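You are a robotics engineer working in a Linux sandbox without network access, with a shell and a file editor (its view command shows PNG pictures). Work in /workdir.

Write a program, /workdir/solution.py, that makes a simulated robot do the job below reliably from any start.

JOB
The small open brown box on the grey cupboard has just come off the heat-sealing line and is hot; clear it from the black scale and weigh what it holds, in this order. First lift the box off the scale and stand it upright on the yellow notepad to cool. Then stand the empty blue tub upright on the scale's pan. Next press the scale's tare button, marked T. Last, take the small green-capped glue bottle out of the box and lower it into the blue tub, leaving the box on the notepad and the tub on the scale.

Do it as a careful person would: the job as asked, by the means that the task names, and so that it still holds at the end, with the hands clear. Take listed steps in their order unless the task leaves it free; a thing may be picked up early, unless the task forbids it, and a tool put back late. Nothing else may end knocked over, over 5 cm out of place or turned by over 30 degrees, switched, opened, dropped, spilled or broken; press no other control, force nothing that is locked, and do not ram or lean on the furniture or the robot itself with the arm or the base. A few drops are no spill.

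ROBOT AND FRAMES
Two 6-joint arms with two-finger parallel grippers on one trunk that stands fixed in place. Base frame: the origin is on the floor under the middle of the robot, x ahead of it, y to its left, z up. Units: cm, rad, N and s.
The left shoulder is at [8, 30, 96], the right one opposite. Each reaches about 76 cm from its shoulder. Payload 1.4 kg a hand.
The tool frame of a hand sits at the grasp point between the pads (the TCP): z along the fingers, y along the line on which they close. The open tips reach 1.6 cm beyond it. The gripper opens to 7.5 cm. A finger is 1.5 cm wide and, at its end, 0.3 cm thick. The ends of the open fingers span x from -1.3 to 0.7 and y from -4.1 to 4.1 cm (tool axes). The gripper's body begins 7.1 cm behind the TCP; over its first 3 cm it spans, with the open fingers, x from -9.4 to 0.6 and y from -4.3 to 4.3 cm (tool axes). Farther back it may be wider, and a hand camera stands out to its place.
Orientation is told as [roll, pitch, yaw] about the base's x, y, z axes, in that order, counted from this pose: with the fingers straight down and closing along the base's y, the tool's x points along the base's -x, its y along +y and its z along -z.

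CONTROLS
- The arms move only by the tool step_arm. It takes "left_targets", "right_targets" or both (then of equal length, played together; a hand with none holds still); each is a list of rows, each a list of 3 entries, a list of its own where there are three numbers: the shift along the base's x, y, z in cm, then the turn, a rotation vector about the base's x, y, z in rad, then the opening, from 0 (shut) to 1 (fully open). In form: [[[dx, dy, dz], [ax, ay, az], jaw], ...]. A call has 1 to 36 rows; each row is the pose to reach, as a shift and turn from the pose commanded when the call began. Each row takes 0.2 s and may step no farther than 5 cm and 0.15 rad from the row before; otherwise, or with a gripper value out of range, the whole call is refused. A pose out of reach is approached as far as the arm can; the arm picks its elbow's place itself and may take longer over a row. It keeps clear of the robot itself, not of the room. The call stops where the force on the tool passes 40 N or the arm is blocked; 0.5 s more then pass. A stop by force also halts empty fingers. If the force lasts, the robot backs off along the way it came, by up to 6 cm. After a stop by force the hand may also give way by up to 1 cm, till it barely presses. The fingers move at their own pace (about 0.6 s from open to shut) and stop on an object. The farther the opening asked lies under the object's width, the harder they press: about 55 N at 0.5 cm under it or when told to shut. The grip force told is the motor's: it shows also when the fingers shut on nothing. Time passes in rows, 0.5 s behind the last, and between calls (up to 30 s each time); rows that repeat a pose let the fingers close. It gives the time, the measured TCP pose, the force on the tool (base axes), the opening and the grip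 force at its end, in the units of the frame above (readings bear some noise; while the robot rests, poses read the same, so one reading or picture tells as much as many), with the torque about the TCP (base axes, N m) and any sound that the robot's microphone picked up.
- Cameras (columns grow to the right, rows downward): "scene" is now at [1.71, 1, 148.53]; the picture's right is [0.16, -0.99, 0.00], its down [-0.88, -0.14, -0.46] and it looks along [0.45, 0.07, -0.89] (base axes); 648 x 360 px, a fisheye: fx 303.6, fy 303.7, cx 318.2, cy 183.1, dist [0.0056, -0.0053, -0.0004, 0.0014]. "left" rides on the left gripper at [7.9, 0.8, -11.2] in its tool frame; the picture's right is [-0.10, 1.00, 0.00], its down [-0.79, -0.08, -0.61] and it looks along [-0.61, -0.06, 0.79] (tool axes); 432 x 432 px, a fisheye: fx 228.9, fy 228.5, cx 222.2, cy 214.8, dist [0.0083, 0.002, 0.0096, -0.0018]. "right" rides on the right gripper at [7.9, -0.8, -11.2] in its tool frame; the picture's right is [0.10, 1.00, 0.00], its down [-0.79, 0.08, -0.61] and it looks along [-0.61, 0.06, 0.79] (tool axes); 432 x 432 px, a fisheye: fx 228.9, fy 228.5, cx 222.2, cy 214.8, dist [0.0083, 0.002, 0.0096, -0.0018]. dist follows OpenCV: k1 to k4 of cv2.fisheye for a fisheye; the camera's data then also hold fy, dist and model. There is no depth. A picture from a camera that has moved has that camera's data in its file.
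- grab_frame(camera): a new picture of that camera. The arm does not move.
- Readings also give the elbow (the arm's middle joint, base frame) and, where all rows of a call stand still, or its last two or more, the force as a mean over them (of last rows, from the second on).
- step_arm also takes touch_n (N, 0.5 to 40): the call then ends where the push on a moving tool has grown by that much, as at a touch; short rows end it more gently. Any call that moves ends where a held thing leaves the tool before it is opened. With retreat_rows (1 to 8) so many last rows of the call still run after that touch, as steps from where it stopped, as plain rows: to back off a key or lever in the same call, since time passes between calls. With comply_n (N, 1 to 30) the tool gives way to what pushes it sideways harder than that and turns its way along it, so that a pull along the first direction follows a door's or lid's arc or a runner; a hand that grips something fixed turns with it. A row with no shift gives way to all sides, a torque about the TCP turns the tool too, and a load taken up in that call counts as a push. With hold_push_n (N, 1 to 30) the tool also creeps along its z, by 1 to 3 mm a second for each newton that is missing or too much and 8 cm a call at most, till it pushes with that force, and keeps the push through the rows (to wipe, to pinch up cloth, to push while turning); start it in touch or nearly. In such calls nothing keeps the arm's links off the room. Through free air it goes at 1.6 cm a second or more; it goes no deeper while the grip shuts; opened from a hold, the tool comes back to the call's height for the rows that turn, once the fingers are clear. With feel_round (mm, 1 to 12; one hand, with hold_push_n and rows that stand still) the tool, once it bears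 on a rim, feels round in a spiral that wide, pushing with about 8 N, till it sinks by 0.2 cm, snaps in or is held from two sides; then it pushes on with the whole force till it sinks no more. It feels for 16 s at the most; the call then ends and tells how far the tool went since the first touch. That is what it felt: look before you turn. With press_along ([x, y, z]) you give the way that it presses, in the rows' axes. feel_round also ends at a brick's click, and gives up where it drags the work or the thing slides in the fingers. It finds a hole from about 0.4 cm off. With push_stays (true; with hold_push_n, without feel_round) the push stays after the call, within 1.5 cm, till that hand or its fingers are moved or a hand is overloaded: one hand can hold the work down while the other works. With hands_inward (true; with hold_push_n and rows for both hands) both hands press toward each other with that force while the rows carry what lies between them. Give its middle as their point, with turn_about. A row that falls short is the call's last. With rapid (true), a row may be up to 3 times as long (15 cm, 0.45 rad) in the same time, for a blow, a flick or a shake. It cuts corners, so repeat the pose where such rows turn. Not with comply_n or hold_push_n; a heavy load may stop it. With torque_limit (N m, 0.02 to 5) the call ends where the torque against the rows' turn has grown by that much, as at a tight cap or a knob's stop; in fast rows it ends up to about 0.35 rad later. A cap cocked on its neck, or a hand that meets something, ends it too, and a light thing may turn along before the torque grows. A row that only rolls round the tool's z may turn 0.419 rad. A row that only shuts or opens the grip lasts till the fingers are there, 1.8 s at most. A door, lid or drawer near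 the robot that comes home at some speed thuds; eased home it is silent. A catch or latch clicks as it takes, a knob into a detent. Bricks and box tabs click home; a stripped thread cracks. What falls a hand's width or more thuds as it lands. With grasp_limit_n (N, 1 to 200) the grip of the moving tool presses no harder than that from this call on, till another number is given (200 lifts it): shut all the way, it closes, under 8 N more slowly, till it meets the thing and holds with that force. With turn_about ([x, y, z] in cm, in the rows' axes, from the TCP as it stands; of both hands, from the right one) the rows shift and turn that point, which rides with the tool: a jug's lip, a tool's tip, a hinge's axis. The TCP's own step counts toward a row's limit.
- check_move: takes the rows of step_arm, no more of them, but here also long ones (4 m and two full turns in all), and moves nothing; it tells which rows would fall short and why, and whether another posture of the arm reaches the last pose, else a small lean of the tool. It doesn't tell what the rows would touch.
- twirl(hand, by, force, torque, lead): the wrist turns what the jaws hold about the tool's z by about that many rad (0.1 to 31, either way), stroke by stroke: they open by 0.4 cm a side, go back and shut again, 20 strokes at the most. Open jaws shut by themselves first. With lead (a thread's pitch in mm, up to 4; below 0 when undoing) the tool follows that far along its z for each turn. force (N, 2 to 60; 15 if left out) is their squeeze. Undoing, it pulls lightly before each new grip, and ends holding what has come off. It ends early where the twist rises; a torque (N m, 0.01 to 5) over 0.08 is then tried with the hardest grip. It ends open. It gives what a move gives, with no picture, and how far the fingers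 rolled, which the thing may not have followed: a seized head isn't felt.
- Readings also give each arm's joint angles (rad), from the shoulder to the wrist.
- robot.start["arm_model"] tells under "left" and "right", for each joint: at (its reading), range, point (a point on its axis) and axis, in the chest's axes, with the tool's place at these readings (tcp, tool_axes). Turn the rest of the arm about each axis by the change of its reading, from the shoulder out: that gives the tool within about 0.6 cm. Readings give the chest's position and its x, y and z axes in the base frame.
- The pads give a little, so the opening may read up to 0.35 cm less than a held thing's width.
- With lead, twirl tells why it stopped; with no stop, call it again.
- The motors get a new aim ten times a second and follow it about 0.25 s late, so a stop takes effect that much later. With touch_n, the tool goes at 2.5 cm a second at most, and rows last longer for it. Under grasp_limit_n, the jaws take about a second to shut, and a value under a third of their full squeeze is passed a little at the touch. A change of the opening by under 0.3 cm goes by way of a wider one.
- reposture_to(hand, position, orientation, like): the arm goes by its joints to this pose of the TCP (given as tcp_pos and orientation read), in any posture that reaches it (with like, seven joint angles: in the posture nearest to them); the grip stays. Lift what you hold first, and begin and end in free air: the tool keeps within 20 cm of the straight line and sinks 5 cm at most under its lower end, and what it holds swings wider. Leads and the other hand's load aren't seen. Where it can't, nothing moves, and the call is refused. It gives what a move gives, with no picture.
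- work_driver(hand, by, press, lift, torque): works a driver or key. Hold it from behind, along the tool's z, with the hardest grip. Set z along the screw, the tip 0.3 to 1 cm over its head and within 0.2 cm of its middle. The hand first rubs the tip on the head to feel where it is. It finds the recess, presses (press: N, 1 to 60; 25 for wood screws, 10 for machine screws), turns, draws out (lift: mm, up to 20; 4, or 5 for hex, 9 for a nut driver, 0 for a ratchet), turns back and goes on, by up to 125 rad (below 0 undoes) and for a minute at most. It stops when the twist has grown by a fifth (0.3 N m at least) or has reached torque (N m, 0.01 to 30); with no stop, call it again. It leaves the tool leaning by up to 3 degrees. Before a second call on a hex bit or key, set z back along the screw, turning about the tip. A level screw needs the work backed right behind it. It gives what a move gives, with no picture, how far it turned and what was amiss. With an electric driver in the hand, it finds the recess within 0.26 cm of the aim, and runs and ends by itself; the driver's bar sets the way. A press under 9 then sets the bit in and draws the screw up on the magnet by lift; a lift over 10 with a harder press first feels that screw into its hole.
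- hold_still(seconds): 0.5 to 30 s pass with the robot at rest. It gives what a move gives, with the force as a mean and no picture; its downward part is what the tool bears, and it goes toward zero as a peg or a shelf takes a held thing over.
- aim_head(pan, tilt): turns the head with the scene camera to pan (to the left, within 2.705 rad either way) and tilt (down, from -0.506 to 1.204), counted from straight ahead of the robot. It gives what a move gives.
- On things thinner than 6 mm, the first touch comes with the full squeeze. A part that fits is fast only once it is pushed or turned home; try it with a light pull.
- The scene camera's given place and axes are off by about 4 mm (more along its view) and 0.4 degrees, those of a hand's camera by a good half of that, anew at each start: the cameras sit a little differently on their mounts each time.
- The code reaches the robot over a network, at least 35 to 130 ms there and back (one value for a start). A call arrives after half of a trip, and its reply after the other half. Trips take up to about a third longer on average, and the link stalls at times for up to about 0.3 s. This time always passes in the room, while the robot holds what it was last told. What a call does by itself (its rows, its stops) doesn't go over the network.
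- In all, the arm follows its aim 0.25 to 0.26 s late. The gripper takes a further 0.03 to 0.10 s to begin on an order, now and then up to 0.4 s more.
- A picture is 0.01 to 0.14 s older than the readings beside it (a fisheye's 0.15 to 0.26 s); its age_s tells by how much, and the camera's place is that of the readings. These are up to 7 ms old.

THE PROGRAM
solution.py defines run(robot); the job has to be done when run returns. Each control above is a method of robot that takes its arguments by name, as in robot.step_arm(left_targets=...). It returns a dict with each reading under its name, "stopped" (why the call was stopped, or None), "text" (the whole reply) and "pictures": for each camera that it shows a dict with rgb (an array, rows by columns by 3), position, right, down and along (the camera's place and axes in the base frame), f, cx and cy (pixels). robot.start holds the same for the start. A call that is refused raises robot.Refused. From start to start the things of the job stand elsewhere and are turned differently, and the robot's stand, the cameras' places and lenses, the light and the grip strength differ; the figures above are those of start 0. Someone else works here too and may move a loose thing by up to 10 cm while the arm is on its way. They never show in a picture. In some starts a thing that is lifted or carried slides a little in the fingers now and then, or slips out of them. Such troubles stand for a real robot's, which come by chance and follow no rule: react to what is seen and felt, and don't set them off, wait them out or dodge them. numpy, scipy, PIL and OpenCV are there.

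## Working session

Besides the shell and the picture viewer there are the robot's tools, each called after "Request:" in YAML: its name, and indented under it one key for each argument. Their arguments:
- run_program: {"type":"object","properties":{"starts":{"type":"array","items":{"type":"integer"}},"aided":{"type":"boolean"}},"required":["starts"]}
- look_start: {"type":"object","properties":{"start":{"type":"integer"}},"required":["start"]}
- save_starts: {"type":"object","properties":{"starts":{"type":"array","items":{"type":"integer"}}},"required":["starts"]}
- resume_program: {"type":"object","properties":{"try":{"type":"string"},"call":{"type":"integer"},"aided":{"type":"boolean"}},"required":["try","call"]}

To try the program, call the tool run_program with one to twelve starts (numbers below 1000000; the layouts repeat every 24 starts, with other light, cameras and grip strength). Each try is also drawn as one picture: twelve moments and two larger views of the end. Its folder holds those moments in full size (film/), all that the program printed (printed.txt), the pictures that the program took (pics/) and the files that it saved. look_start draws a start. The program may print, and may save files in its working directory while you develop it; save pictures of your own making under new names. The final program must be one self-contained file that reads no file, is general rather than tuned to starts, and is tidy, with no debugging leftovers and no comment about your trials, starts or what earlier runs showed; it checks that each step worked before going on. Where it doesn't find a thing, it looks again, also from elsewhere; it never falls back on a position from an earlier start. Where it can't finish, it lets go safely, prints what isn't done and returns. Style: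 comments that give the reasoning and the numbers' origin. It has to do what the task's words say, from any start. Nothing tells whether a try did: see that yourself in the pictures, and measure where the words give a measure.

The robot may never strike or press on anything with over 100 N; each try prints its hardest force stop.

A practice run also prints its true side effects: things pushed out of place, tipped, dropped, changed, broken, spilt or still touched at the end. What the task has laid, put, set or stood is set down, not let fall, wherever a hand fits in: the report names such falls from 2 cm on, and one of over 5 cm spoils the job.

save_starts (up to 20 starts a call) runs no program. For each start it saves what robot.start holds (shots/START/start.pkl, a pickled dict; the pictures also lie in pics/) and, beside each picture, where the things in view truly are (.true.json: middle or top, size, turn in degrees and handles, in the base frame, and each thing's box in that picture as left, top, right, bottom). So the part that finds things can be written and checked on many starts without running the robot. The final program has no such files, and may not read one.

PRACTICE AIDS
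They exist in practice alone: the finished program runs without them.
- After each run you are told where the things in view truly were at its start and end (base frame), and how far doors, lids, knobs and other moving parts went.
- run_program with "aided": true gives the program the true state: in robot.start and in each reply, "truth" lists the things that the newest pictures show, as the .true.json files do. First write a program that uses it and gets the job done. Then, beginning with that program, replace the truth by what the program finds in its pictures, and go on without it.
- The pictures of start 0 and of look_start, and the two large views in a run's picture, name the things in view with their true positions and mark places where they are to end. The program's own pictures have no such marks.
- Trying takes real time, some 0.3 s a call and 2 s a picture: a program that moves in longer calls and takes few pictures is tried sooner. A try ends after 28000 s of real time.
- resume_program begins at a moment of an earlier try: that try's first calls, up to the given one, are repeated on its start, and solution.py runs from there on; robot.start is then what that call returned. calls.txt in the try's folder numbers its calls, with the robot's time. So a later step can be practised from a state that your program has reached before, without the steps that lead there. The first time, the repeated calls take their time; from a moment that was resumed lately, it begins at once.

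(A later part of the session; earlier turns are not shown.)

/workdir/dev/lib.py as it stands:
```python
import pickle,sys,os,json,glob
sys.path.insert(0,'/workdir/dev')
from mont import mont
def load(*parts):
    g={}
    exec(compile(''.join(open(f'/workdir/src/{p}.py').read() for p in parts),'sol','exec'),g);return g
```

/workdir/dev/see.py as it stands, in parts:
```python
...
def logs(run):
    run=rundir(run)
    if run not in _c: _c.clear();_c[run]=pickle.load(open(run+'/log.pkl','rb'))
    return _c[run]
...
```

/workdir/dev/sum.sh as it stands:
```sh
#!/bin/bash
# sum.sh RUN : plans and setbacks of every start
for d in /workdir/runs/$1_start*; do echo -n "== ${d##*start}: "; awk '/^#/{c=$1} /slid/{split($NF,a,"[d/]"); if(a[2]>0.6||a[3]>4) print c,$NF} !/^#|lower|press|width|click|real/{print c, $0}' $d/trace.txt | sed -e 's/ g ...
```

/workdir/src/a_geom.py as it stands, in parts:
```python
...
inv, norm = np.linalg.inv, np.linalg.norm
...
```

Request:
run_program:
  starts: [103,104,107,108,110,112,113,115,116,117,118,106]
  aided: true

```text
start 103: the program ran to its end; ended at 367 s after 277 calls; force stops 0; side effects: none; picture: runs/013_start103/film.png
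truly, at the start (base frame, cm): small open box middle [64.8, 12.6, 89.9], turned 0.0 degrees; notepad middle [64.3, -19.5, 82.4], turned 13.0 degrees; blue tub middle [74.7, 39.6, 86.4], turned -108.0 degrees; kitchen scale pan top [64.8, 12.6, 83.8], turned -90.0 degrees; kitchen scale tare button middle [54.4, 7.1, 83.9], slid to -0.0 (shut 0.0, open 0.2); glue bottle middle [64.8, 12.6, 89.4], turned 0.0 degrees; shipping label middle [57.0, 28.7, 82.0], turned 0.0 degrees; label backing sheet middle [57.0, 26.0, 82.0], turned 0.0 degrees; crossed-out label middle [57.0, 34.1, 82.0], turned 0.0 degrees; shipping label middle [57.0, 23.3, 82.0], turned 0.0 degrees; left grey cupboard door middle [47.7, 42.3, 65.0], turned to 0.0 degrees (shut 0.0, open 108.0); kitchen scale middle [63.0, 12.6, 82.9], turned -90.0 degrees; right grey cupboard door middle [47.7, -12.3, 65.0], turned to 0.0 degrees (shut 0.0, open 108.0); lid middle [64.8, 12.6, 94.0], turned 0.0 degrees; sponge middle [64.5, 65.8, 83.6]
truly, at the end (base frame, cm): small open box middle [61.0, -15.5, 88.9], turned -66.0 degrees; notepad middle [64.3, -19.5, 82.4], turned 13.0 degrees; blue tub middle [65.5, 12.5, 88.2], turned -92.0 degrees; kitchen scale pan top [64.8, 12.6, 83.8], turned -90.0 degrees; kitchen scale tare button middle [54.4, 7.1, 83.9], slid to -0.0 (shut 0.0, open 0.2); glue bottle middle [66.2, 12.6, 89.5], turned -41.0 degrees; blue tray top [65.5, 12.5, 84.2], turned -92.0 degrees; crossed-out label middle [57.0, 34.1, 82.0], turned 0.0 degrees; shipping label middle [57.0, 28.7, 82.0], turned 0.0 degrees; label backing sheet middle [57.0, 26.0, 82.0], turned 0.0 degrees; shipping label middle [57.0, 23.3, 82.0], turned 0.0 degrees; left grey cupboard door middle [47.7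, 42.3, 65.0], turned to 0.0 degrees (shut 0.0, open 108.0); sponge middle [64.5, 65.8, 83.6]
truly, parts that move: kitchen scale tare button slides from 0 (shut) to 2 (open) mm: -0 at the start, -0 to 2 on the way, -0 at the end; left grey cupboard door turns from 0 (shut) to 108 (open) degrees: 0 at the start, 0 to 0 on the way, 0 at the end; right grey cupboard door turns from 0 (shut) to 108 (open) degrees: 0 at the start, 0 to 0 on the way, 0 at the end

start 104: the program ran to its end; ended at 362 s after 275 calls; force stops 0; side effects: none; picture: runs/013_start104/film.png
truly, at the start (base frame, cm): small open box middle [64.8, 14.1, 89.9], turned 0.0 degrees; notepad middle [65.5, -19.0, 82.4], turned 1.0 degrees; blue tub middle [72.6, 37.2, 86.4], turned 140.0 degrees; kitchen scale pan top [64.8, 14.1, 83.8], turned -90.0 degrees; kitchen scale tare button middle [54.4, 8.6, 83.9], slid to -0.0 (shut 0.0, open 0.2); glue bottle middle [64.8, 14.1, 89.4], turned 0.0 degrees; blue tray top [72.6, 37.2, 82.4], turned 140.0 degrees; shipping label middle [57.0, 28.7, 82.0], turned 0.0 degrees; crossed-out label middle [57.0, 34.1, 82.0], turned 0.0 degrees; label backing sheet middle [57.0, 26.0, 82.0], turned 0.0 degrees; shipping label middle [57.0, 23.3, 82.0], turned 0.0 degrees; left grey cupboard door middle [47.7, 42.3, 65.0], turned to 0.0 degrees (shut 0.0, open 108.0); kitchen scale middle [63.0, 14.1, 82.9], turned -90.0 degrees; right grey cupboard door middle [47.7, -12.3, 65.0], turned to 0.0 degrees (shut 0.0, open 108.0); lid middle [64.8, 14.1, 94.0], turned 0.0 degrees; sponge middle [64.5, 65.8, 83.6]
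truly, at the end (base frame, cm): small open box middle [62.6, -9.8, 88.9], turned 0.0 degrees; notepad middle [65.5, -19.0, 82.4], turned 1.0 degrees; blue tub middle [65.3, 14.0, 88.2], turned -180.0 degrees; kitchen scale pan top [64.8, 14.0, 83.8], turned -90.0 degrees; kitchen scale tare button middle [54.4, 8.6, 83.9], slid to -0.0 (shut 0.0, open 0.2); glue bottle middle [64.9, 13.5, 89.5], turned 40.0 degrees; blue tray top [65.3, 14.0, 84.2], turned -180.0 degrees; crossed-out label middle [57.0, 34.1, 82.0], turned 0.0 degrees; shipping label middle [57.0, 28.7, 82.0], turned 0.0 degrees; label backing sheet middle [57.0, 26.0, 82.0], turned 0.0 degrees; shipping label middle [57.0, 23.3, 82.0], turned 0.0 degrees; left grey cupboard door middle [47.7, 42.3, 65.0], turned to 0.0 degrees (shut 0.0, open 108.0); sponge middle [64.5, 65.8, 83.6]
truly, parts that move: kitchen scale tare button slides from 0 (shut) to 2 (open) mm: -0 at the start, -0 to 2 on the way, -0 at the end; left grey cupboard door turns from 0 (shut) to 108 (open) degrees: 0 at the start, 0 to 0 on the way, 0 at the end; right grey cupboard door turns from 0 (shut) to 108 (open) degrees: 0 at the start, 0 to 0 on the way, 0 at the end

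start 107: the program ran to its end; ended at 181 s after 146 calls; force stops 0; side effects: none; picture: runs/013_start107/film.png
truly, at the start (base frame, cm): small open box middle [64.8, 14.7, 89.9], turned 0.0 degrees; notepad middle [76.5, -10.8, 82.4], turned -96.0 degrees; blue tub middle [68.8, 43.9, 86.4], turned -7.0 degrees; kitchen scale pan top [64.8, 14.7, 83.8], turned -90.0 degrees; kitchen scale tare button middle [54.4, 9.2, 83.9], slid to -0.0 (shut 0.0, open 0.2); glue bottle middle [64.8, 14.7, 89.4], turned 0.0 degrees; blue tray top [68.8, 43.9, 82.4], turned -7.0 degrees; label backing sheet middle [57.0, 31.0, 82.0], turned 0.0 degrees; shipping label middle [57.0, 28.3, 82.0], turned 0.0 degrees; shipping label middle [57.0, 33.7, 82.1], turned 0.0 degrees; shipping label middle [57.0, 22.9, 82.0], turned 0.0 degrees; crossed-out label middle [57.0, 39.1, 82.1], turned 0.0 degrees; kitchen scale middle [63.0, 14.7, 82.9], turned -90.0 degrees; lid middle [64.8, 14.7, 94.0], turned 0.0 degrees; left grey cupboard door middle [47.7, 47.3, 65.0], turned to 0.0 degrees (shut 0.0, open 108.0); right grey cupboard door middle [47.7, -7.3, 65.0], turned to 0.0 degrees (shut 0.0, open 108.0)
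truly, at the end (base frame, cm): small open box middle [70.6, -13.7, 88.9], turned 5.0 degrees; notepad middle [76.5, -10.8, 82.4], turned -96.0 degrees; blue tub middle [68.8, 43.9, 86.4], turned -7.0 degrees; kitchen scale pan top [64.8, 14.7, 83.8], turned -90.0 degrees; kitchen scale tare button middle [54.4, 9.2, 83.9], slid to -0.0 (shut 0.0, open 0.2); glue bottle middle [73.6, -13.5, 88.3], turned 90.0 degrees; blue tray top [68.8, 43.9, 82.4], turned -7.0 degrees; crossed-out label middle [57.0, 39.1, 82.1], turned 0.0 degrees; shipping label middle [57.0, 33.7, 82.1], turned 0.0 degrees; label backing sheet middle [57.0, 31.0, 82.0], turned 0.0 degrees; shipping label middle [57.0, 28.3, 82.0], turned 0.0 degrees; shipping label middle [57.0, 22.9, 82.0], turned 0.0 degrees; left grey cupboard door middle [47.7, 47.3, 65.0], turned to 0.0 degrees (shut 0.0, open 108.0)
truly, parts that move: kitchen scale tare button slides from 0 (shut) to 2 (open) mm: -0 at the start, -0 to -0 on the way, -0 at the end; left grey cupboard door turns from 0 (shut) to 108 (open) degrees: 0 at the start, 0 to 0 on the way, 0 at the end; right grey cupboard door turns from 0 (shut) to 108 (open) degrees: 0 at the start, 0 to 0 on the way, 0 at the end

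start 108: the program ran to its end; ended at 123 s after 96 calls; force stops 0; side effects: none; picture: runs/013_start108/film.png
truly, at the start (base frame, cm): small open box middle [64.8, 17.3, 89.9], turned 0.0 degrees; notepad middle [65.8, -18.6, 82.4], turned 2.0 degrees; blue tub middle [72.9, 43.4, 86.4], turned 110.0 degrees; kitchen scale pan top [64.8, 17.3, 83.8], turned -90.0 degrees; kitchen scale tare button middle [54.4, 11.8, 83.9], slid to -0.0 (shut 0.0, open 0.2); glue bottle middle [64.8, 17.3, 89.4], turned 0.0 degrees; shipping label middle [57.0, 28.3, 82.0], turned 0.0 degrees; label backing sheet middle [57.0, 31.0, 82.0], turned 0.0 degrees; shipping label middle [57.0, 33.7, 82.0], turned 0.0 degrees; crossed-out label middle [57.0, 39.1, 82.0], turned 0.0 degrees; kitchen scale middle [63.0, 17.3, 82.9], turned -90.0 degrees; lid middle [64.8, 17.3, 94.0], turned 0.0 degrees; left grey cupboard door middle [47.7, 47.3, 65.0], turned to 0.0 degrees (shut 0.0, open 108.0); right grey cupboard door middle [47.7, -7.3, 65.0], turned to 0.0 degrees (shut 0.0, open 108.0)
truly, at the end (base frame, cm): small open box middle [63.5, -11.9, 88.9], turned -71.0 degrees; notepad middle [65.8, -18.6, 82.4], turned 2.0 degrees; blue tub middle [72.9, 43.4, 86.4], turned 110.0 degrees; kitchen scale pan top [64.8, 17.3, 83.8], turned -90.0 degrees; kitchen scale tare button middle [54.4, 11.8, 83.9], slid to -0.0 (shut 0.0, open 0.2); blue tray top [72.9, 43.4, 82.4], turned 110.0 degrees; crossed-out label middle [57.0, 39.1, 82.1], turned 0.0 degrees; shipping label middle [57.0, 33.7, 82.0], turned 0.0 degrees; label backing sheet middle [57.0, 31.0, 82.0], turned 0.0 degrees; shipping label middle [57.0, 28.3, 82.0], turned 0.0 degrees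; left grey cupboard door middle [47.7, 47.3, 65.0], turned to 0.0 degrees (shut 0.0, open 108.0); kitchen scale middle [63.0, 17.3, 82.9], turned -90.0 degrees
truly, parts that move: kitchen scale tare button slides from 0 (shut) to 2 (open) mm: -0 at the start, -0 to -0 on the way, -0 at the end; left grey cupboard door turns from 0 (shut) to 108 (open) degrees: 0 at the start, 0 to 0 on the way, 0 at the end; right grey cupboard door turns from 0 (shut) to 108 (open) degrees: 0 at the start, 0 to 0 on the way, 0 at the end

start 110: the program ran to its end; ended at 319 s after 223 calls; force stops 0; side effects: none; picture: runs/013_start110/film.png
truly, at the start (base frame, cm): small open box middle [64.8, 17.5, 89.9], turned 0.0 degrees; notepad middle [64.8, -7.9, 82.4], turned 108.0 degrees; blue tub middle [73.8, 45.7, 86.4], turned -123.0 degrees; kitchen scale pan top [64.8, 17.5, 83.8], turned -90.0 degrees; kitchen scale tare button middle [54.4, 12.0, 83.9], slid to -0.0 (shut 0.0, open 0.2); glue bottle middle [64.8, 17.5, 89.4], turned 0.0 degrees; label backing sheet middle [57.0, 31.0, 82.0], turned 0.0 degrees; shipping label middle [57.0, 28.3, 82.0], turned 0.0 degrees; shipping label middle [57.0, 33.7, 82.0], turned 0.0 degrees; crossed-out label middle [57.0, 39.1, 82.0], turned 0.0 degrees; kitchen scale middle [63.0, 17.5, 82.9], turned -90.0 degrees; lid middle [64.8, 17.5, 94.0], turned 0.0 degrees; left grey cupboard door middle [47.7, 47.3, 65.0], turned to 0.0 degrees (shut 0.0, open 108.0); right grey cupboard door middle [47.7, -7.3, 65.0], turned to 0.0 degrees (shut 0.0, open 108.0)
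truly, at the end (base frame, cm): small open box middle [57.5, -9.1, 88.9], turned -62.0 degrees; notepad middle [64.8, -7.9, 82.4], turned 108.0 degrees; blue tub middle [66.3, 17.9, 88.2], turned -91.0 degrees; kitchen scale pan top [64.8, 17.5, 83.8], turned -90.0 degrees; kitchen scale tare button middle [54.4, 12.0, 83.9], slid to -0.0 (shut 0.0, open 0.2); glue bottle middle [66.5, 18.0, 89.5], turned -1.0 degrees; blue tray top [66.3, 17.9, 84.2], turned -91.0 degrees; crossed-out label middle [57.0, 39.1, 82.0], turned 0.0 degrees; shipping label middle [57.0, 33.7, 82.0], turned 0.0 degrees; label backing sheet middle [57.0, 31.0, 82.0], turned 0.0 degrees; shipping label middle [57.0, 28.3, 82.0], turned 0.0 degrees; lid middle [66.5, 18.0, 94.1], turned -1.0 degrees; left grey cupboard door middle [47.7, 47.3, 65.0], turned to 0.0 degrees (shut 0.0, open 108.0)
truly, parts that move: kitchen scale tare button slides from 0 (shut) to 2 (open) mm: -0 at the start, -0 to 2 on the way, -0 at the end; left grey cupboard door turns from 0 (shut) to 108 (open) degrees: 0 at the start, 0 to 0 on the way, 0 at the end; right grey cupboard door turns from 0 (shut) to 108 (open) degrees: 0 at the start, 0 to 0 on the way, 0 at the end

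start 112: the program ran to its end; ended at 289 s after 230 calls; force stops 0; side effects: none; picture: runs/013_start112/film.png
truly, at the start (base frame, cm): small open box middle [64.8, -1.1, 89.9], turned 0.0 degrees; notepad middle [62.0, -24.6, 82.4], turned 101.0 degrees; blue tub middle [74.5, 28.6, 86.4], turned 100.0 degrees; kitchen scale pan top [64.8, -1.1, 83.8], turned -90.0 degrees; kitchen scale tare button middle [54.4, -6.6, 83.9], slid to -0.0 (shut 0.0, open 0.2); glue bottle middle [64.8, -1.1, 89.4], turned 0.0 degrees; blue tray top [74.5, 28.6, 82.4], turned 100.0 degrees; crossed-out label middle [57.0, 19.1, 82.0], turned 0.0 degrees; shipping label middle [57.0, 13.7, 82.0], turned 0.0 degrees; right grey cupboard door middle [47.7, -27.3, 65.0], turned to 0.0 degrees (shut 0.0, open 108.0); left grey cupboard door middle [47.7, 27.3, 65.0], turned to 0.0 degrees (shut 0.0, open 108.0); label backing sheet middle [57.0, 11.0, 82.0], turned 0.0 degrees; shipping label middle [57.0, 8.3, 82.0], turned 0.0 degrees; sponge middle [64.5, 50.8, 83.6]; shipping label middle [57.0, 2.9, 82.0], turned 0.0 degrees; kitchen scale middle [63.0, -1.1, 82.9], turned -90.0 degrees
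truly, at the end (base frame, cm): small open box middle [62.1, -25.0, 88.9], turned 1.0 degrees; notepad middle [62.0, -24.6, 82.4], turned 101.0 degrees; blue tub middle [65.6, -1.3, 88.2], turned 77.0 degrees; kitchen scale pan top [64.8, -1.1, 83.8], turned -90.0 degrees; kitchen scale tare button middle [54.4, -6.6, 83.9], slid to -0.0 (shut 0.0, open 0.2); glue bottle middle [66.0, -2.5, 89.5], turned 28.0 degrees; blue tray top [65.6, -1.3, 84.2], turned 77.0 degrees; sponge middle [64.5, 50.8, 83.6]; crossed-out label middle [57.0, 19.1, 82.0], turned 0.0 degrees
truly, parts that move: kitchen scale tare button slides from 0 (shut) to 2 (open) mm: -0 at the start, -0 to 2 on the way, -0 at the end; right grey cupboard door turns from 0 (shut) to 108 (open) degrees: 0 at the start, 0 to 0 on the way, 0 at the end; left grey cupboard door turns from 0 (shut) to 108 (open) degrees: 0 at the start, 0 to 0 on the way, 0 at the end

start 113: the program ran to its end; ended at 427 s after 333 calls; force stops 0; side effects: none; picture: runs/013_start113/film.png
truly, at the start (base frame, cm): small open box middle [64.8, 13.6, 89.9], turned 0.0 degrees; notepad middle [71.5, -21.9, 82.4], turned -1.0 degrees; blue tub middle [68.3, 37.0, 86.4], turned -133.0 degrees; kitchen scale pan top [64.8, 13.6, 83.8], turned -90.0 degrees; kitchen scale tare button middle [54.4, 8.1, 83.9], slid to -0.0 (shut 0.0, open 0.2); glue bottle middle [64.8, 13.6, 89.4], turned 0.0 degrees; blue tray top [68.3, 37.0, 82.4], turned -133.0 degrees; shipping label middle [57.0, 28.7, 82.0], turned 0.0 degrees; label backing sheet middle [57.0, 26.0, 82.0], turned 0.0 degrees; crossed-out label middle [57.0, 34.1, 82.0], turned 0.0 degrees; shipping label middle [57.0, 23.3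, 82.0], turned 0.0 degrees; left grey cupboard door middle [47.7, 42.3, 65.0], turned to 0.0 degrees (shut 0.0, open 108.0); kitchen scale middle [63.0, 13.6, 82.9], turned -90.0 degrees; right grey cupboard door middle [47.7, -12.3, 65.0], turned to 0.0 degrees (shut 0.0, open 108.0); lid middle [64.8, 13.6, 94.0], turned 0.0 degrees; sponge middle [64.5, 65.8, 83.6]
truly, at the end (base frame, cm): small open box middle [70.8, -23.1, 88.9], turned -1.0 degrees; notepad middle [71.5, -21.9, 82.4], turned -1.0 degrees; blue tub middle [65.5, 13.3, 88.2], turned 177.0 degrees; kitchen scale pan top [64.8, 13.6, 83.8], turned -90.0 degrees; kitchen scale tare button middle [54.4, 8.1, 83.9], slid to -0.0 (shut 0.0, open 0.2); glue bottle middle [66.0, 13.4, 89.5], turned 38.0 degrees; blue tray top [65.5, 13.3, 84.2], turned 177.0 degrees; crossed-out label middle [57.0, 34.1, 82.0], turned 0.0 degrees; shipping label middle [57.0, 28.7, 82.0], turned 0.0 degrees; label backing sheet middle [57.0, 26.0, 82.0], turned 0.0 degrees; shipping label middle [57.0, 23.3, 82.0], turned 0.0 degrees; left grey cupboard door middle [47.7, 42.3, 65.0], turned to 0.0 degrees (shut 0.0, open 108.0); sponge middle [64.5, 65.8, 83.6]; lid middle [66.0, 13.4, 94.1], turned 38.0 degrees
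truly, parts that move: kitchen scale tare button slides from 0 (shut) to 2 (open) mm: -0 at the start, -0 to 2 on the way, -0 at the end; left grey cupboard door turns from 0 (shut) to 108 (open) degrees: 0 at the start, 0 to 0 on the way, 0 at the end; right grey cupboard door turns from 0 (shut) to 108 (open) degrees: 0 at the start, 0 to 0 on the way, 0 at the end

start 115: the program ran to its end; ended at 305 s after 230 calls; force stops 0; side effects: none; picture: runs/013_start115/film.png
truly, at the start (base frame, cm): small open box middle [64.8, 16.9, 89.9], turned 0.0 degrees; notepad middle [58.6, -17.7, 82.4], turned -169.0 degrees; blue tub middle [73.4, 36.1, 86.4], turned 3.0 degrees; kitchen scale pan top [64.8, 16.9, 83.8], turned -90.0 degrees; kitchen scale tare button middle [54.4, 11.4, 83.9], slid to -0.0 (shut 0.0, open 0.2); label backing sheet middle [57.0, 31.0, 82.0], turned 0.0 degrees; shipping label middle [57.0, 28.3, 82.0], turned 0.0 degrees; shipping label middle [57.0, 33.7, 82.0], turned 0.0 degrees; shipping label middle [57.0, 22.9, 82.0], turned 0.0 degrees; crossed-out label middle [57.0, 39.1, 82.1], turned 0.0 degrees; kitchen scale middle [63.0, 16.9, 82.9], turned -90.0 degrees; lid middle [64.8, 16.9, 94.0], turned 0.0 degrees; left grey cupboard door middle [47.7, 47.3, 65.0], turned to 0.0 degrees (shut 0.0, open 108.0); right grey cupboard door middle [47.7, -7.3, 65.0], turned to 0.0 degrees (shut 0.0, open 108.0)
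truly, at the end (base frame, cm): small open box middle [56.8, -13.4, 88.9], turned -49.0 degrees; notepad middle [58.6, -17.7, 82.4], turned -169.0 degrees; blue tub middle [65.2, 17.2, 88.2], turned 1.0 degrees; kitchen scale pan top [64.8, 16.9, 83.8], turned -90.0 degrees; kitchen scale tare button middle [54.4, 11.4, 83.9], slid to -0.0 (shut 0.0, open 0.2); glue bottle middle [65.5, 16.9, 89.5], turned -9.0 degrees; blue tray top [65.2, 17.2, 84.2], turned 1.0 degrees; crossed-out label middle [57.0, 39.1, 82.0], turned 0.0 degrees; shipping label middle [57.0, 33.7, 82.0], turned 0.0 degrees; label backing sheet middle [57.0, 31.0, 82.0], turned 0.0 degrees; shipping label middle [57.0, 28.3, 82.0], turned 0.0 degrees; lid middle [65.5, 16.9, 94.1], turned -9.0 degrees; left grey cupboard door middle [47.7, 47.3, 65.0], turned to 0.0 degrees (shut 0.0, open 108.0)
truly, parts that move: kitchen scale tare button slides from 0 (shut) to 2 (open) mm: -0 at the start, -0 to 2 on the way, -0 at the end; left grey cupboard door turns from 0 (shut) to 108 (open) degrees: 0 at the start, 0 to 0 on the way, 0 at the end; right grey cupboard door turns from 0 (shut) to 108 (open) degrees: 0 at the start, 0 to 0 on the way, 0 at the end

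start 116: the program ran to its end; ended at 390 s after 296 calls; force stops 0; side effects: none; picture: runs/013_start116/film.png
truly, at the start (base frame, cm): small open box middle [64.8, 12.8, 89.9], turned 0.0 degrees; notepad middle [68.8, -13.6, 82.4], turned -82.0 degrees; blue tub middle [71.8, 35.4, 86.4], turned 119.0 degrees; kitchen scale pan top [64.8, 12.8, 83.8], turned -90.0 degrees; kitchen scale tare button middle [54.4, 7.3, 83.9], slid to -0.0 (shut 0.0, open 0.2); glue bottle middle [64.8, 12.8, 89.4], turned 0.0 degrees; blue tray top [71.8, 35.4, 82.4], turned 119.0 degrees; shipping label middle [57.0, 28.7, 82.0], turned 0.0 degrees; label backing sheet middle [57.0, 26.0, 82.0], turned 0.0 degrees; crossed-out label middle [57.0, 34.1, 82.0], turned 0.0 degrees; shipping label middle [57.0, 23.3, 82.0], turned 0.0 degrees; left grey cupboard door middle [47.7, 42.3, 65.0], turned to 0.0 degrees (shut 0.0, open 108.0); kitchen scale middle [63.0, 12.8, 82.9], turned -90.0 degrees; right grey cupboard door middle [47.7, -12.3, 65.0], turned to 0.0 degrees (shut 0.0, open 108.0); lid middle [64.8, 12.8, 94.0], turned 0.0 degrees; sponge middle [64.5, 65.8, 83.6]
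truly, at the end (base frame, cm): small open box middle [63.7, -13.3, 88.9], turned -61.0 degrees; notepad middle [68.8, -13.6, 82.4], turned -82.0 degrees; blue tub middle [65.5, 12.6, 88.2], turned 89.0 degrees; kitchen scale pan top [64.8, 12.8, 83.8], turned -90.0 degrees; kitchen scale tare button middle [54.4, 7.3, 83.9], slid to -0.0 (shut 0.0, open 0.2); glue bottle middle [66.1, 12.7, 89.5], turned -49.0 degrees; blue tray top [65.5, 12.6, 84.2], turned 89.0 degrees; crossed-out label middle [57.0, 34.1, 82.0], turned 0.0 degrees; shipping label middle [57.0, 28.7, 82.0], turned 0.0 degrees; label backing sheet middle [57.0, 26.0, 82.0], turned 0.0 degrees; shipping label middle [57.0, 23.3, 82.0], turned 0.0 degrees; left grey cupboard door middle [47.7, 42.3, 65.0], turned to 0.0 degrees (shut 0.0, open 108.0)
truly, parts that move: kitchen scale tare button slides from 0 (shut) to 2 (open) mm: -0 at the start, -0 to 2 on the way, -0 at the end; left grey cupboard door turns from 0 (shut) to 108 (open) degrees: 0 at the start, 0 to 0 on the way, 0 at the end; right grey cupboard door turns from 0 (shut) to 108 (open) degrees: 0 at the start, 0 to 0 on the way, 0 at the end

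start 117: the program ran to its end; ended at 355 s after 274 calls; force stops 0; side effects: none; picture: runs/013_start117/film.png
truly, at the start (base frame, cm): small open box middle [64.8, 15.9, 89.9], turned 0.0 degrees; notepad middle [75.4, -6.7, 82.4], turned 94.0 degrees; blue tub middle [74.3, 36.9, 86.4], turned 44.0 degrees; kitchen scale pan top [64.8, 15.9, 83.8], turned -90.0 degrees; kitchen scale tare button middle [54.4, 10.4, 83.9], slid to -0.0 (shut 0.0, open 0.2); glue bottle middle [64.8, 15.9, 89.4], turned 0.0 degrees; label backing sheet middle [57.0, 31.0, 82.0], turned 0.0 degrees; shipping label middle [57.0, 28.3, 82.0], turned 0.0 degrees; shipping label middle [57.0, 33.7, 82.0], turned 0.0 degrees; shipping label middle [57.0, 22.9, 82.0], turned 0.0 degrees; crossed-out label middle [57.0, 39.1, 82.1], turned 0.0 degrees; kitchen scale middle [63.0, 15.9, 82.9], turned -90.0 degrees; lid middle [64.8, 15.9, 94.0], turned 0.0 degrees; left grey cupboard door middle [47.7, 47.3, 65.0], turned to 0.0 degrees (shut 0.0, open 108.0); right grey cupboard door middle [47.7, -7.3, 65.0], turned to 0.0 degrees (shut 0.0, open 108.0)
truly, at the end (base frame, cm): small open box middle [67.9, -6.2, 88.9], turned -65.0 degrees; notepad middle [75.4, -6.7, 82.4], turned 94.0 degrees; blue tub middle [65.4, 15.7, 88.2], turned -1.0 degrees; kitchen scale pan top [64.8, 15.9, 83.8], turned -90.0 degrees; kitchen scale tare button middle [54.4, 10.4, 83.9], slid to -0.0 (shut 0.0, open 0.2); glue bottle middle [65.8, 15.7, 89.5], turned -41.0 degrees; blue tray top [65.4, 15.7, 84.2], turned -1.0 degrees; crossed-out label middle [57.0, 39.1, 82.0], turned 0.0 degrees; shipping label middle [57.0, 33.7, 82.0], turned 0.0 degrees; label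 backing sheet middle [57.0, 31.0, 82.0], turned 0.0 degrees; shipping label middle [57.0, 28.3, 82.0], turned 0.0 degrees; lid middle [65.8, 15.7, 94.1], turned -41.0 degrees; left grey cupboard door middle [47.7, 47.3, 65.0], turned to 0.0 degrees (shut 0.0, open 108.0)
truly, parts that move: kitchen scale tare button slides from 0 (shut) to 2 (open) mm: -0 at the start, -0 to 2 on the way, -0 at the end; left grey cupboard door turns from 0 (shut) to 108 (open) degrees: 0 at the start, 0 to 0 on the way, 0 at the end; right grey cupboard door turns from 0 (shut) to 108 (open) degrees: 0 at the start, 0 to 0 on the way, 0 at the end

start 118: the program ran to its end; ended at 314 s after 236 calls; force stops 0; side effects: none; picture: runs/013_start118/film.png
truly, at the start (base frame, cm): small open box middle [64.8, 3.7, 89.9], turned 0.0 degrees; notepad middle [72.4, -31.0, 82.4], turned -152.0 degrees; blue tub middle [73.4, 38.4, 86.4], turned -116.0 degrees; kitchen scale pan top [64.8, 3.7, 83.8], turned -90.0 degrees; kitchen scale tare button middle [54.4, -1.8, 83.9], slid to -0.0 (shut 0.0, open 0.2); glue bottle middle [64.8, 3.7, 89.4], turned 0.0 degrees; blue tray top [73.4, 38.4, 82.4], turned -116.0 degrees; crossed-out label middle [57.0, 29.1, 82.1], turned 0.0 degrees; shipping label middle [57.0, 23.7, 82.1], turned 0.0 degrees; label backing sheet middle [57.0, 21.0, 82.0], turned 0.0 degrees; shipping label middle [57.0, 18.3, 82.1], turned 0.0 degrees; shipping label middle [57.0, 12.9, 82.1], turned 0.0 degrees; left grey cupboard door middle [47.7, 37.3, 65.0], turned to 0.0 degrees (shut 0.0, open 108.0); right grey cupboard door middle [47.7, -17.3, 65.0], turned to 0.0 degrees (shut 0.0, open 108.0); kitchen scale middle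 [63.0, 3.7, 82.9], turned -90.0 degrees; lid middle [64.8, 3.7, 94.0], turned 0.0 degrees
truly, at the end (base frame, cm): small open box middle [71.7, -29.2, 88.9], turned 7.0 degrees; notepad middle [72.4, -31.0, 82.4], turned -153.0 degrees; blue tub middle [65.2, 3.6, 88.2], turned -130.0 degrees; kitchen scale pan top [64.8, 3.7, 83.8], turned -90.0 degrees; kitchen scale tare button middle [54.4, -1.8, 83.9], slid to -0.0 (shut 0.0, open 0.2); glue bottle middle [63.3, 1.5, 89.5], turned 28.0 degrees; blue tray top [65.2, 3.6, 84.2], turned -130.0 degrees; crossed-out label middle [57.0, 29.1, 82.1], turned 0.0 degrees; shipping label middle [57.0, 23.7, 82.1], turned 0.0 degrees; label backing sheet middle [57.0, 21.0, 82.0], turned 0.0 degrees; shipping label middle [57.0, 18.3, 82.1], turned 0.0 degrees; sponge middle [64.5, 60.8, 83.6]
truly, parts that move: kitchen scale tare button slides from 0 (shut) to 2 (open) mm: -0 at the start, -0 to 2 on the way, -0 at the end; left grey cupboard door turns from 0 (shut) to 108 (open) degrees: 0 at the start, 0 to 0 on the way, 0 at the end; right grey cupboard door turns from 0 (shut) to 108 (open) degrees: 0 at the start, 0 to 0 on the way, 0 at the end

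start 106: the program ran to its end; ended at 185 s after 152 calls; force stops 0; side effects: none; picture: runs/013_start106/film.png
truly, at the start (base frame, cm): small open box middle [64.8, 12.7, 89.9], turned 0.0 degrees; notepad middle [74.1, -10.6, 82.4], turned -84.0 degrees; blue tub middle [72.8, 40.7, 86.4], turned -138.0 degrees; kitchen scale pan top [64.8, 12.7, 83.8], turned -90.0 degrees; kitchen scale tare button middle [54.4, 7.2, 83.9], slid to -0.0 (shut 0.0, open 0.2); glue bottle middle [64.8, 12.7, 89.4], turned 0.0 degrees; label backing sheet middle [57.0, 31.0, 82.0], turned 0.0 degrees; shipping label middle [57.0, 28.3, 82.1], turned 0.0 degrees; shipping label middle [57.0, 33.7, 82.1], turned 0.0 degrees; shipping label middle [57.0, 22.9, 82.1], turned 0.0 degrees; crossed-out label middle [57.0, 39.1, 82.1], turned 0.0 degrees; kitchen scale middle [63.0, 12.7, 82.9], turned -90.0 degrees; left grey cupboard door middle [47.7, 47.3, 65.0], turned to 0.0 degrees (shut 0.0, open 108.0); lid middle [64.8, 12.7, 93.9], turned 0.0 degrees; right grey cupboard door middle [47.7, -7.3, 65.0], turned to 0.0 degrees (shut 0.0, open 108.0)
truly, at the end (base frame, cm): small open box middle [70.3, -13.3, 88.9], turned 6.0 degrees; notepad middle [74.1, -10.6, 82.4], turned -84.0 degrees; blue tub middle [72.8, 40.7, 86.4], turned -138.0 degrees; kitchen scale pan top [64.8, 12.7, 83.8], turned -90.0 degrees; kitchen scale tare button middle [54.4, 7.2, 83.9], slid to -0.0 (shut 0.0, open 0.2); glue bottle middle [73.1, -13.1, 88.0], turned -18.0 degrees; blue tray top [72.8, 40.7, 82.4], turned -138.0 degrees; crossed-out label middle [57.0, 39.1, 82.1], turned 0.0 degrees; shipping label middle [57.0, 33.7, 82.1], turned 0.0 degrees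; label backing sheet middle [57.0, 31.0, 82.0], turned 0.0 degrees; shipping label middle [57.0, 28.3, 82.1], turned 0.0 degrees; shipping label middle [57.0, 22.9, 82.1], turned 0.0 degrees; left grey cupboard door middle [47.7, 47.3, 65.0], turned to 0.0 degrees (shut 0.0, open 108.0)
truly, parts that move: kitchen scale tare button slides from 0 (shut) to 2 (open) mm: -0 at the start, -0 to -0 on the way, -0 at the end; left grey cupboard door turns from 0 (shut) to 108 (open) degrees: 0 at the start, 0 to 0 on the way, 0 at the end; right grey cupboard door turns from 0 (shut) to 108 (open) degrees: 0 at the start, 0 to 0 on the way, 0 at the end
```

```bash
cd /workdir && dev/sum.sh 013
```

```text
== 103: #26 box Lg2.9p68|#84 tub Lg3.8p60|#166 bottle Rg5.0p44|#223 bottle Lg5.0p64|#277 DONE
== 104: #26 box Lg2.9p68|#79 tub Lg3.8p68|#164 bottle Rg3.4p48|#222 bottle Lg5.0p64|#275 DONE
== 106: #26 box Lg2.9p68|#83 box Rg2.9p64|#136 SB: Not seen: bottle|#140 SB: Not seen: bottle|#144 SB: Not seen: bottle|#148 SB: Not seen: bottle|#152 SB: Not seen: bottle
== 107: #26 box Lg2.9p68|#81 box Rg2.9p69|#130 SB: Not seen: box|#134 SB: Not seen: box|#138 SB: Not seen: box|#142 SB: Not seen: box|#146 SB: Not seen: box
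== 108: #26 box Lg2.9p64|#80 SB: Not seen: bottle|#84 SB: Not seen: bottle|#88 SB: Not seen: bottle|#92 SB: Not seen: bottle|#96 SB: Not seen: bottle
== 110: #26 box Lg2.9p52|#82 tub Lg3.8p60|#166 bottle Lg3.4p56|#223 DONE
== 112: #26 box Rg2.9p60|#87 tub Lg3.8p60|#175 bottle Rg3.4p56|#230 DONE
== 113: #26 box Lg2.9p68|#84 box Rg2.9p52|#139 tub Lg3.8p52|#222 bottle Rg3.4p56|#278 bottle Lg5.0p72|#333 DONE
== 115: #26 box Lg2.9p60|#55 slid1.0/2|#86 tub Lg3.8p64|#117 slid1.0/7|#173 bottle Lg3.4p60|#230 DONE
== 116: #26 box Lg2.9p68|#86 tub Lg3.8p52|#90 SB: The tub is not where it was.|#100 tub Lg3.8p56|#183 bottle Rg4.2p44|#238 bottle Lg5.0p60|#296 DONE
== 117: #26 box Lg2.9p72|#81 tub Lg3.8p68|#164 bottle Rg3.4p56|#218 bottle Lg5.0p64|#274 DONE
== 118: #26 box Rg2.9p64|#83 tub Lg3.8p56|#87 SB: The tub is not where it was.|#97 tub Lg3.8p68|#180 bottle Rg3.4p56|#236 DONE
```

```bash
cd /workdir/dev && export OMP_NUM_THREADS=1 && cat > tru.py <<'EOF'
from see import *
# tru.py RUN lo hi : true box/bottle/tub per call, when it changes
log,looks=logs(sys.argv[1]);lo,hi=int(sys.argv[2]),int(sys.argv[3]);names=sys.argv[4:] or ['box','bottle'];last=None
N={'box':['small open box'],'bottle':['glue bottle','lid'],'tub':['blue tub']}
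for i,(n,a,r) in enumerate(log[:hi+1]):
    if i<lo or n!='step_arm': continue
    T={t['name']:t for t in r.get('truth',[])};side='left' if 'left_targets' in a else 'right';rows=a[side+'_targets']
    out=[]
    for k in names:
        t=next((T[q] for q in N[k] if q in T),None)
        out.append('%s %s y%d t%d'%(t['name'][:3],t['centre'],t.get('yaw',0),t.get('tilt',0)) if t else '-')
    if out!=last: print(i,'n%d'%len(rows),np.round(rows[-1][0],1),'%.0f'%np.degrees(norm(rows[-1][1])),'g%.2f'%r[side+'_finger_gap'],*out,r.get('heard') or '')
    last=out
EOF
python3 tru.py 108 44 78; python3 tru.py 106 100 134; python3 tru.py 107 100 128
```

```text
46 n7 [0 0 0] 0 g0.22 sma [64.9, 17.2, 89.9] y-1 t0 lid [64.9, 17.2, 94.0] y-1 t0 
47 n7 [-0.  0.  2.] 0 g0.21 sma [64.7, 17.3, 90.0] y-1 t1 lid [64.8, 17.3, 94.1] y-1 t1 
48 n6 [ 0.1 -0.1  1.7] 0 g0.21 sma [64.3, 17.4, 90.9] y-2 t3 lid [64.5, 17.4, 95.0] y-1 t3 
52 n4 [0. 0. 3.] 2 g0.21 sma [64.3, 17.4, 94.1] y-1 t4 lid [64.6, 17.3, 98.1] y-1 t4 
53 n21 [ -2.5 -12.9  -0.8] 34 g0.21 sma [63.7, 3.6, 94.5] y-34 t4 lid [64.0, 3.7, 98.5] y-33 t4 
54 n21 [ -2.5 -12.9  -0.8] 34 g0.21 sma [62.1, -11.4, 94.1] y-67 t6 lid [62.5, -11.1, 98.1] y-66 t6 
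55 n4 [-0.2 -0.4 -2.8] 0 g0.21 sma [61.7, -11.8, 90.0] y-67 t7 lid [62.2, -11.6, 94.0] y-67 t7 
59 n4 [1.  0.2 0. ] 0 g0.21 sma [62.4, -12.2, 91.2] y-68 t6 lid [62.7, -12.0, 95.2] y-67 t6 
60 n3 [ 0.4  0.3 -0. ] 0 g0.21 sma [62.7, -12.0, 91.4] y-67 t6 lid [63.1, -11.8, 95.4] y-67 t6 
61 n7 [ 0.1  0.1 -1.8] 3 g0.21 sma [63.2, -12.1, 89.2] y-69 t4 lid [63.4, -11.9, 93.3] y-68 t4 
65 n3 [ 0.   0.1 -0.4] 1 g0.21 sma [63.3, -12.1, 89.2] y-69 t3 lid [63.5, -11.9, 93.3] y-68 t3 
66 n3 [ 0.   0.1 -0.4] 0 g0.21 sma [63.4, -12.2, 89.3] y-69 t3 lid [63.5, -11.9, 93.3] y-68 t3 
67 n3 [-0.   0.1 -0.4] 0 g0.21 sma [63.6, -12.2, 89.3] y-69 t3 lid [63.6, -12.0, 93.3] y-68 t3 
68 n3 [-0.1  0.1 -0.4] 0 g0.21 sma [63.6, -12.2, 89.3] y-69 t3 lid [63.6, -12.0, 93.3] y-69 t3 
69 n3 [-0.   0.1 -0.4] 0 g0.21 sma [63.7, -12.2, 89.3] y-69 t3 lid [63.6, -12.0, 93.3] y-69 t3 
70 n3 [-0.1  0.1 -0.4] 0 g0.21 sma [63.7, -12.2, 89.3] y-69 t4 lid [63.6, -12.0, 93.4] y-69 t4 
72 n7 [0 0 0] 0 g2.85 sma [63.7, -12.2, 88.9] y-71 t0 lid [63.7, -12.2, 92.9] y-70 t0 
73 n3 [-0.2  0.6  1. ] 2 g2.85 sma [63.6, -12.1, 88.9] y-71 t0 lid [63.6, -12.0, 93.0] y-71 t1 
74 n4 [-0.4  0.7  1.8] 0 g2.85 sma [63.5, -11.9, 88.9] y-71 t0 lid [63.5, -11.9, 92.9] y-71 t0 
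78 n21 [-23.8  53.6   4.6] 70 g2.85 sma [63.5, -11.9, 88.9] y-71 t0 - 
102 n7 [0 0 0] 0 g0.21 sma [66.0, -6.1, 88.9] y-7 t0 glu [68.7, -6.5, 88.0] y-31 t38 
103 n7 [0. 0. 2.] 0 g0.21 sma [65.7, -6.3, 89.1] y-7 t2 glu [68.4, -6.7, 88.1] y-32 t40 
104 n6 [0.2 0.1 1.7] 0 g0.21 sma [66.1, -6.1, 91.0] y-7 t1 glu [68.8, -6.5, 90.0] y-32 t40 
108 n3 [0.  0.  1.5] 1 g0.21 sma [66.0, -6.2, 93.0] y-7 t2 glu [68.7, -6.6, 92.0] y-32 t41 
109 n9 [ 4.9 -7.2 -0.6] 12 g0.21 sma [69.9, -13.3, 92.9] y4 t2 glu [72.6, -13.2, 91.8] y-20 t40 
110 n3 [ 0.2 -0.2 -1.3] 0 g0.21 sma [70.2, -13.5, 92.2] y4 t2 glu [72.9, -13.4, 91.2] y-20 t40 
114 n2 [-0.2  0.1 -0. ] 0 g0.21 sma [70.0, -13.6, 91.5] y4 t2 glu [72.7, -13.4, 90.4] y-20 t41 
115 n5 [-0.1  0.2 -1.3] 2 g0.21 sma [69.7, -13.4, 89.8] y6 t3 glu [72.4, -13.2, 88.8] y-18 t41 
119 n3 [ 0.1 -0.  -0.4] 0 g0.21 sma [69.8, -13.4, 89.9] y6 t2 glu [72.5, -13.2, 88.9] y-18 t41 
120 n3 [ 0.  -0.  -0.4] 0 g0.21 sma [69.9, -13.4, 90.0] y6 t2 glu [72.6, -13.2, 89.0] y-18 t40 
121 n3 [-0.  -0.  -0.4] 0 g0.21 sma [69.9, -13.4, 89.6] y6 t2 glu [72.6, -13.2, 88.6] y-18 t40 
122 n3 [-0.  -0.  -0.4] 0 g0.21 sma [69.9, -13.4, 89.3] y6 t2 glu [72.6, -13.2, 88.3] y-18 t40 
123 n3 [-0.   0.  -0.4] 0 g0.21 sma [70.0, -13.4, 89.1] y6 t1 glu [72.7, -13.2, 88.1] y-18 t40 
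124 n3 [-0.  -0.  -0.4] 0 g0.21 sma [70.2, -13.4, 89.0] y6 t1 glu [72.9, -13.1, 88.0] y-18 t39 
125 n3 [-0.  -0.  -0.4] 0 g0.21 sma [70.4, -13.3, 88.9] y6 t0 glu [73.1, -13.1, 88.0] y-18 t39 
128 n3 [-0.6 -0.1  1. ] 0 g2.86 sma [70.3, -13.3, 88.9] y6 t0 glu [73.1, -13.1, 88.0] y-18 t39 
100 n6 [0.2 0.1 1.7] 0 g0.20 sma [68.2, -4.6, 90.8] y-8 t2 glu [71.1, -5.1, 90.1] y77 t30 
104 n3 [0.  0.  1.5] 2 g0.20 sma [68.2, -4.7, 93.0] y-8 t3 glu [71.1, -5.1, 92.3] y78 t31 
105 n9 [ 3.2 -8.8 -0.5] 12 g0.20 sma [70.4, -13.5, 91.3] y4 t3 glu [73.3, -13.4, 90.6] y90 t31 
106 n2 [ 0.1 -0.2  0.3] 0 g0.20 sma [70.4, -13.7, 91.3] y4 t3 glu [73.4, -13.6, 90.6] y90 t31 
110 n5 [ 0.2  0.1 -1.2] 2 g0.20 sma [70.4, -13.7, 91.5] y5 t3 glu [73.3, -13.5, 90.7] y92 t31 
114 n5 [ 0.1  0.1 -1.1] 0 g0.20 sma [70.8, -13.6, 91.5] y5 t2 glu [73.7, -13.4, 90.8] y91 t31 
115 n4 [-0.1  0.  -1.1] 0 g0.20 sma [70.7, -13.7, 90.3] y5 t2 glu [73.6, -13.5, 89.6] y91 t31 
116 n3 [-0.   0.  -0.4] 0 g0.20 sma [70.7, -13.7, 89.9] y5 t2 glu [73.6, -13.5, 89.2] y91 t31 
117 n3 [-0.   0.  -0.4] 0 g0.20 sma [70.5, -13.7, 89.3] y5 t3 glu [73.4, -13.5, 88.5] y92 t31 
118 n3 [ 0.   0.  -0.4] 0 g0.20 sma [70.6, -13.7, 89.2] y5 t3 glu [73.5, -13.5, 88.5] y91 t31 
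119 n3 [ 0.  -0.  -0.4] 0 g0.20 sma [70.7, -13.6, 89.2] y5 t2 glu [73.7, -13.5, 88.5] y91 t31 
120 n3 [0.  0.  0.7] 0 g0.20 sma [70.7, -13.7, 89.2] y5 t2 glu [73.7, -13.5, 88.5] y91 t31 
121 n7 [0 0 0] 0 g2.90 sma [70.6, -13.7, 88.9] y5 t0 glu [73.6, -13.5, 88.3] y90 t29 
```

```bash
cd /workdir; ls; ls dev src; wc -l src/*; cat dev/tru.py; cat dev/sum.sh
```

```text
dev
pics
runs
shots
solution.py
src
src_old1
start0
dev:
build.sh
col.pkl
col.py
err.py
first.py
jo.py
kin.pkl
kin.py
kin0.py
kin2.py
lag.py
lib.py
m0.png
m1.png
m2.png
m3.png
mock.py
mont.py
multi.py
pl.py
reach.py
see.py
shape.py
sub.py
sum.sh
tab.py
tipfit.py
tipfit2.py
tips.py
tr.sh
tri.py
tru.py
z.png
z1.png
z2.png
z3.png

src:
a_geom.py
b_things.py
c_vision.py
d_arm.py
e_plan.py
explore1.py
f_eyes.py
g_job.py
z_dev.py
  135 src/a_geom.py
   88 src/b_things.py
  185 src/c_vision.py
  110 src/d_arm.py
  344 src/e_plan.py
   38 src/explore1.py
  227 src/f_eyes.py
  378 src/g_job.py
  127 src/z_dev.py
 1632 total
from see import *
# tru.py RUN lo hi : true box/bottle/tub per call, when it changes
log,looks=logs(sys.argv[1]);lo,hi=int(sys.argv[2]),int(sys.argv[3]);names=sys.argv[4:] or ['box','bottle'];last=None
N={'box':['small open box'],'bottle':['glue bottle','lid'],'tub':['blue tub']}
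for i,(n,a,r) in enumerate(log[:hi+1]):
    if i<lo or n!='step_arm': continue
    T={t['name']:t for t in r.get('truth',[])};side='left' if 'left_targets' in a else 'right';rows=a[side+'_targets']
    out=[]
    for k in names:
        t=next((T[q] for q in N[k] if q in T),None)
        out.append('%s %s y%d t%d'%(t['name'][:3],t['centre'],t.get('yaw',0),t.get('tilt',0)) if t else '-')
    if out!=last: print(i,'n%d'%len(rows),np.round(rows[-1][0],1),'%.0f'%np.degrees(norm(rows[-1][1])),'g%.2f'%r[side+'_finger_gap'],*out,r.get('heard') or '')
    last=out
#!/bin/bash
# sum.sh RUN : plans and setbacks of every start
for d in /workdir/runs/$1_start*; do echo -n "== ${d##*start}: "; awk '/^#/{c=$1} /slid/{split($NF,a,"[d/]"); if(a[2]>0.6||a[3]>4) print c,$NF} !/^#|lower|press|width|click|real/{print c, $0}' $d/trace.txt | sed -e 's/ grip \[[^]]*\]//; s/ span.*//; s/ yaw [-0-9]*//; s/PLAN //; s/ > \[[^]]*\]//; s/ gap /g/; s/ pitch /p/; s/ left/ L/; s/ right/ R/; s/Setback/SB/' | cut -c1-150 | paste -sd'|' ; done
```

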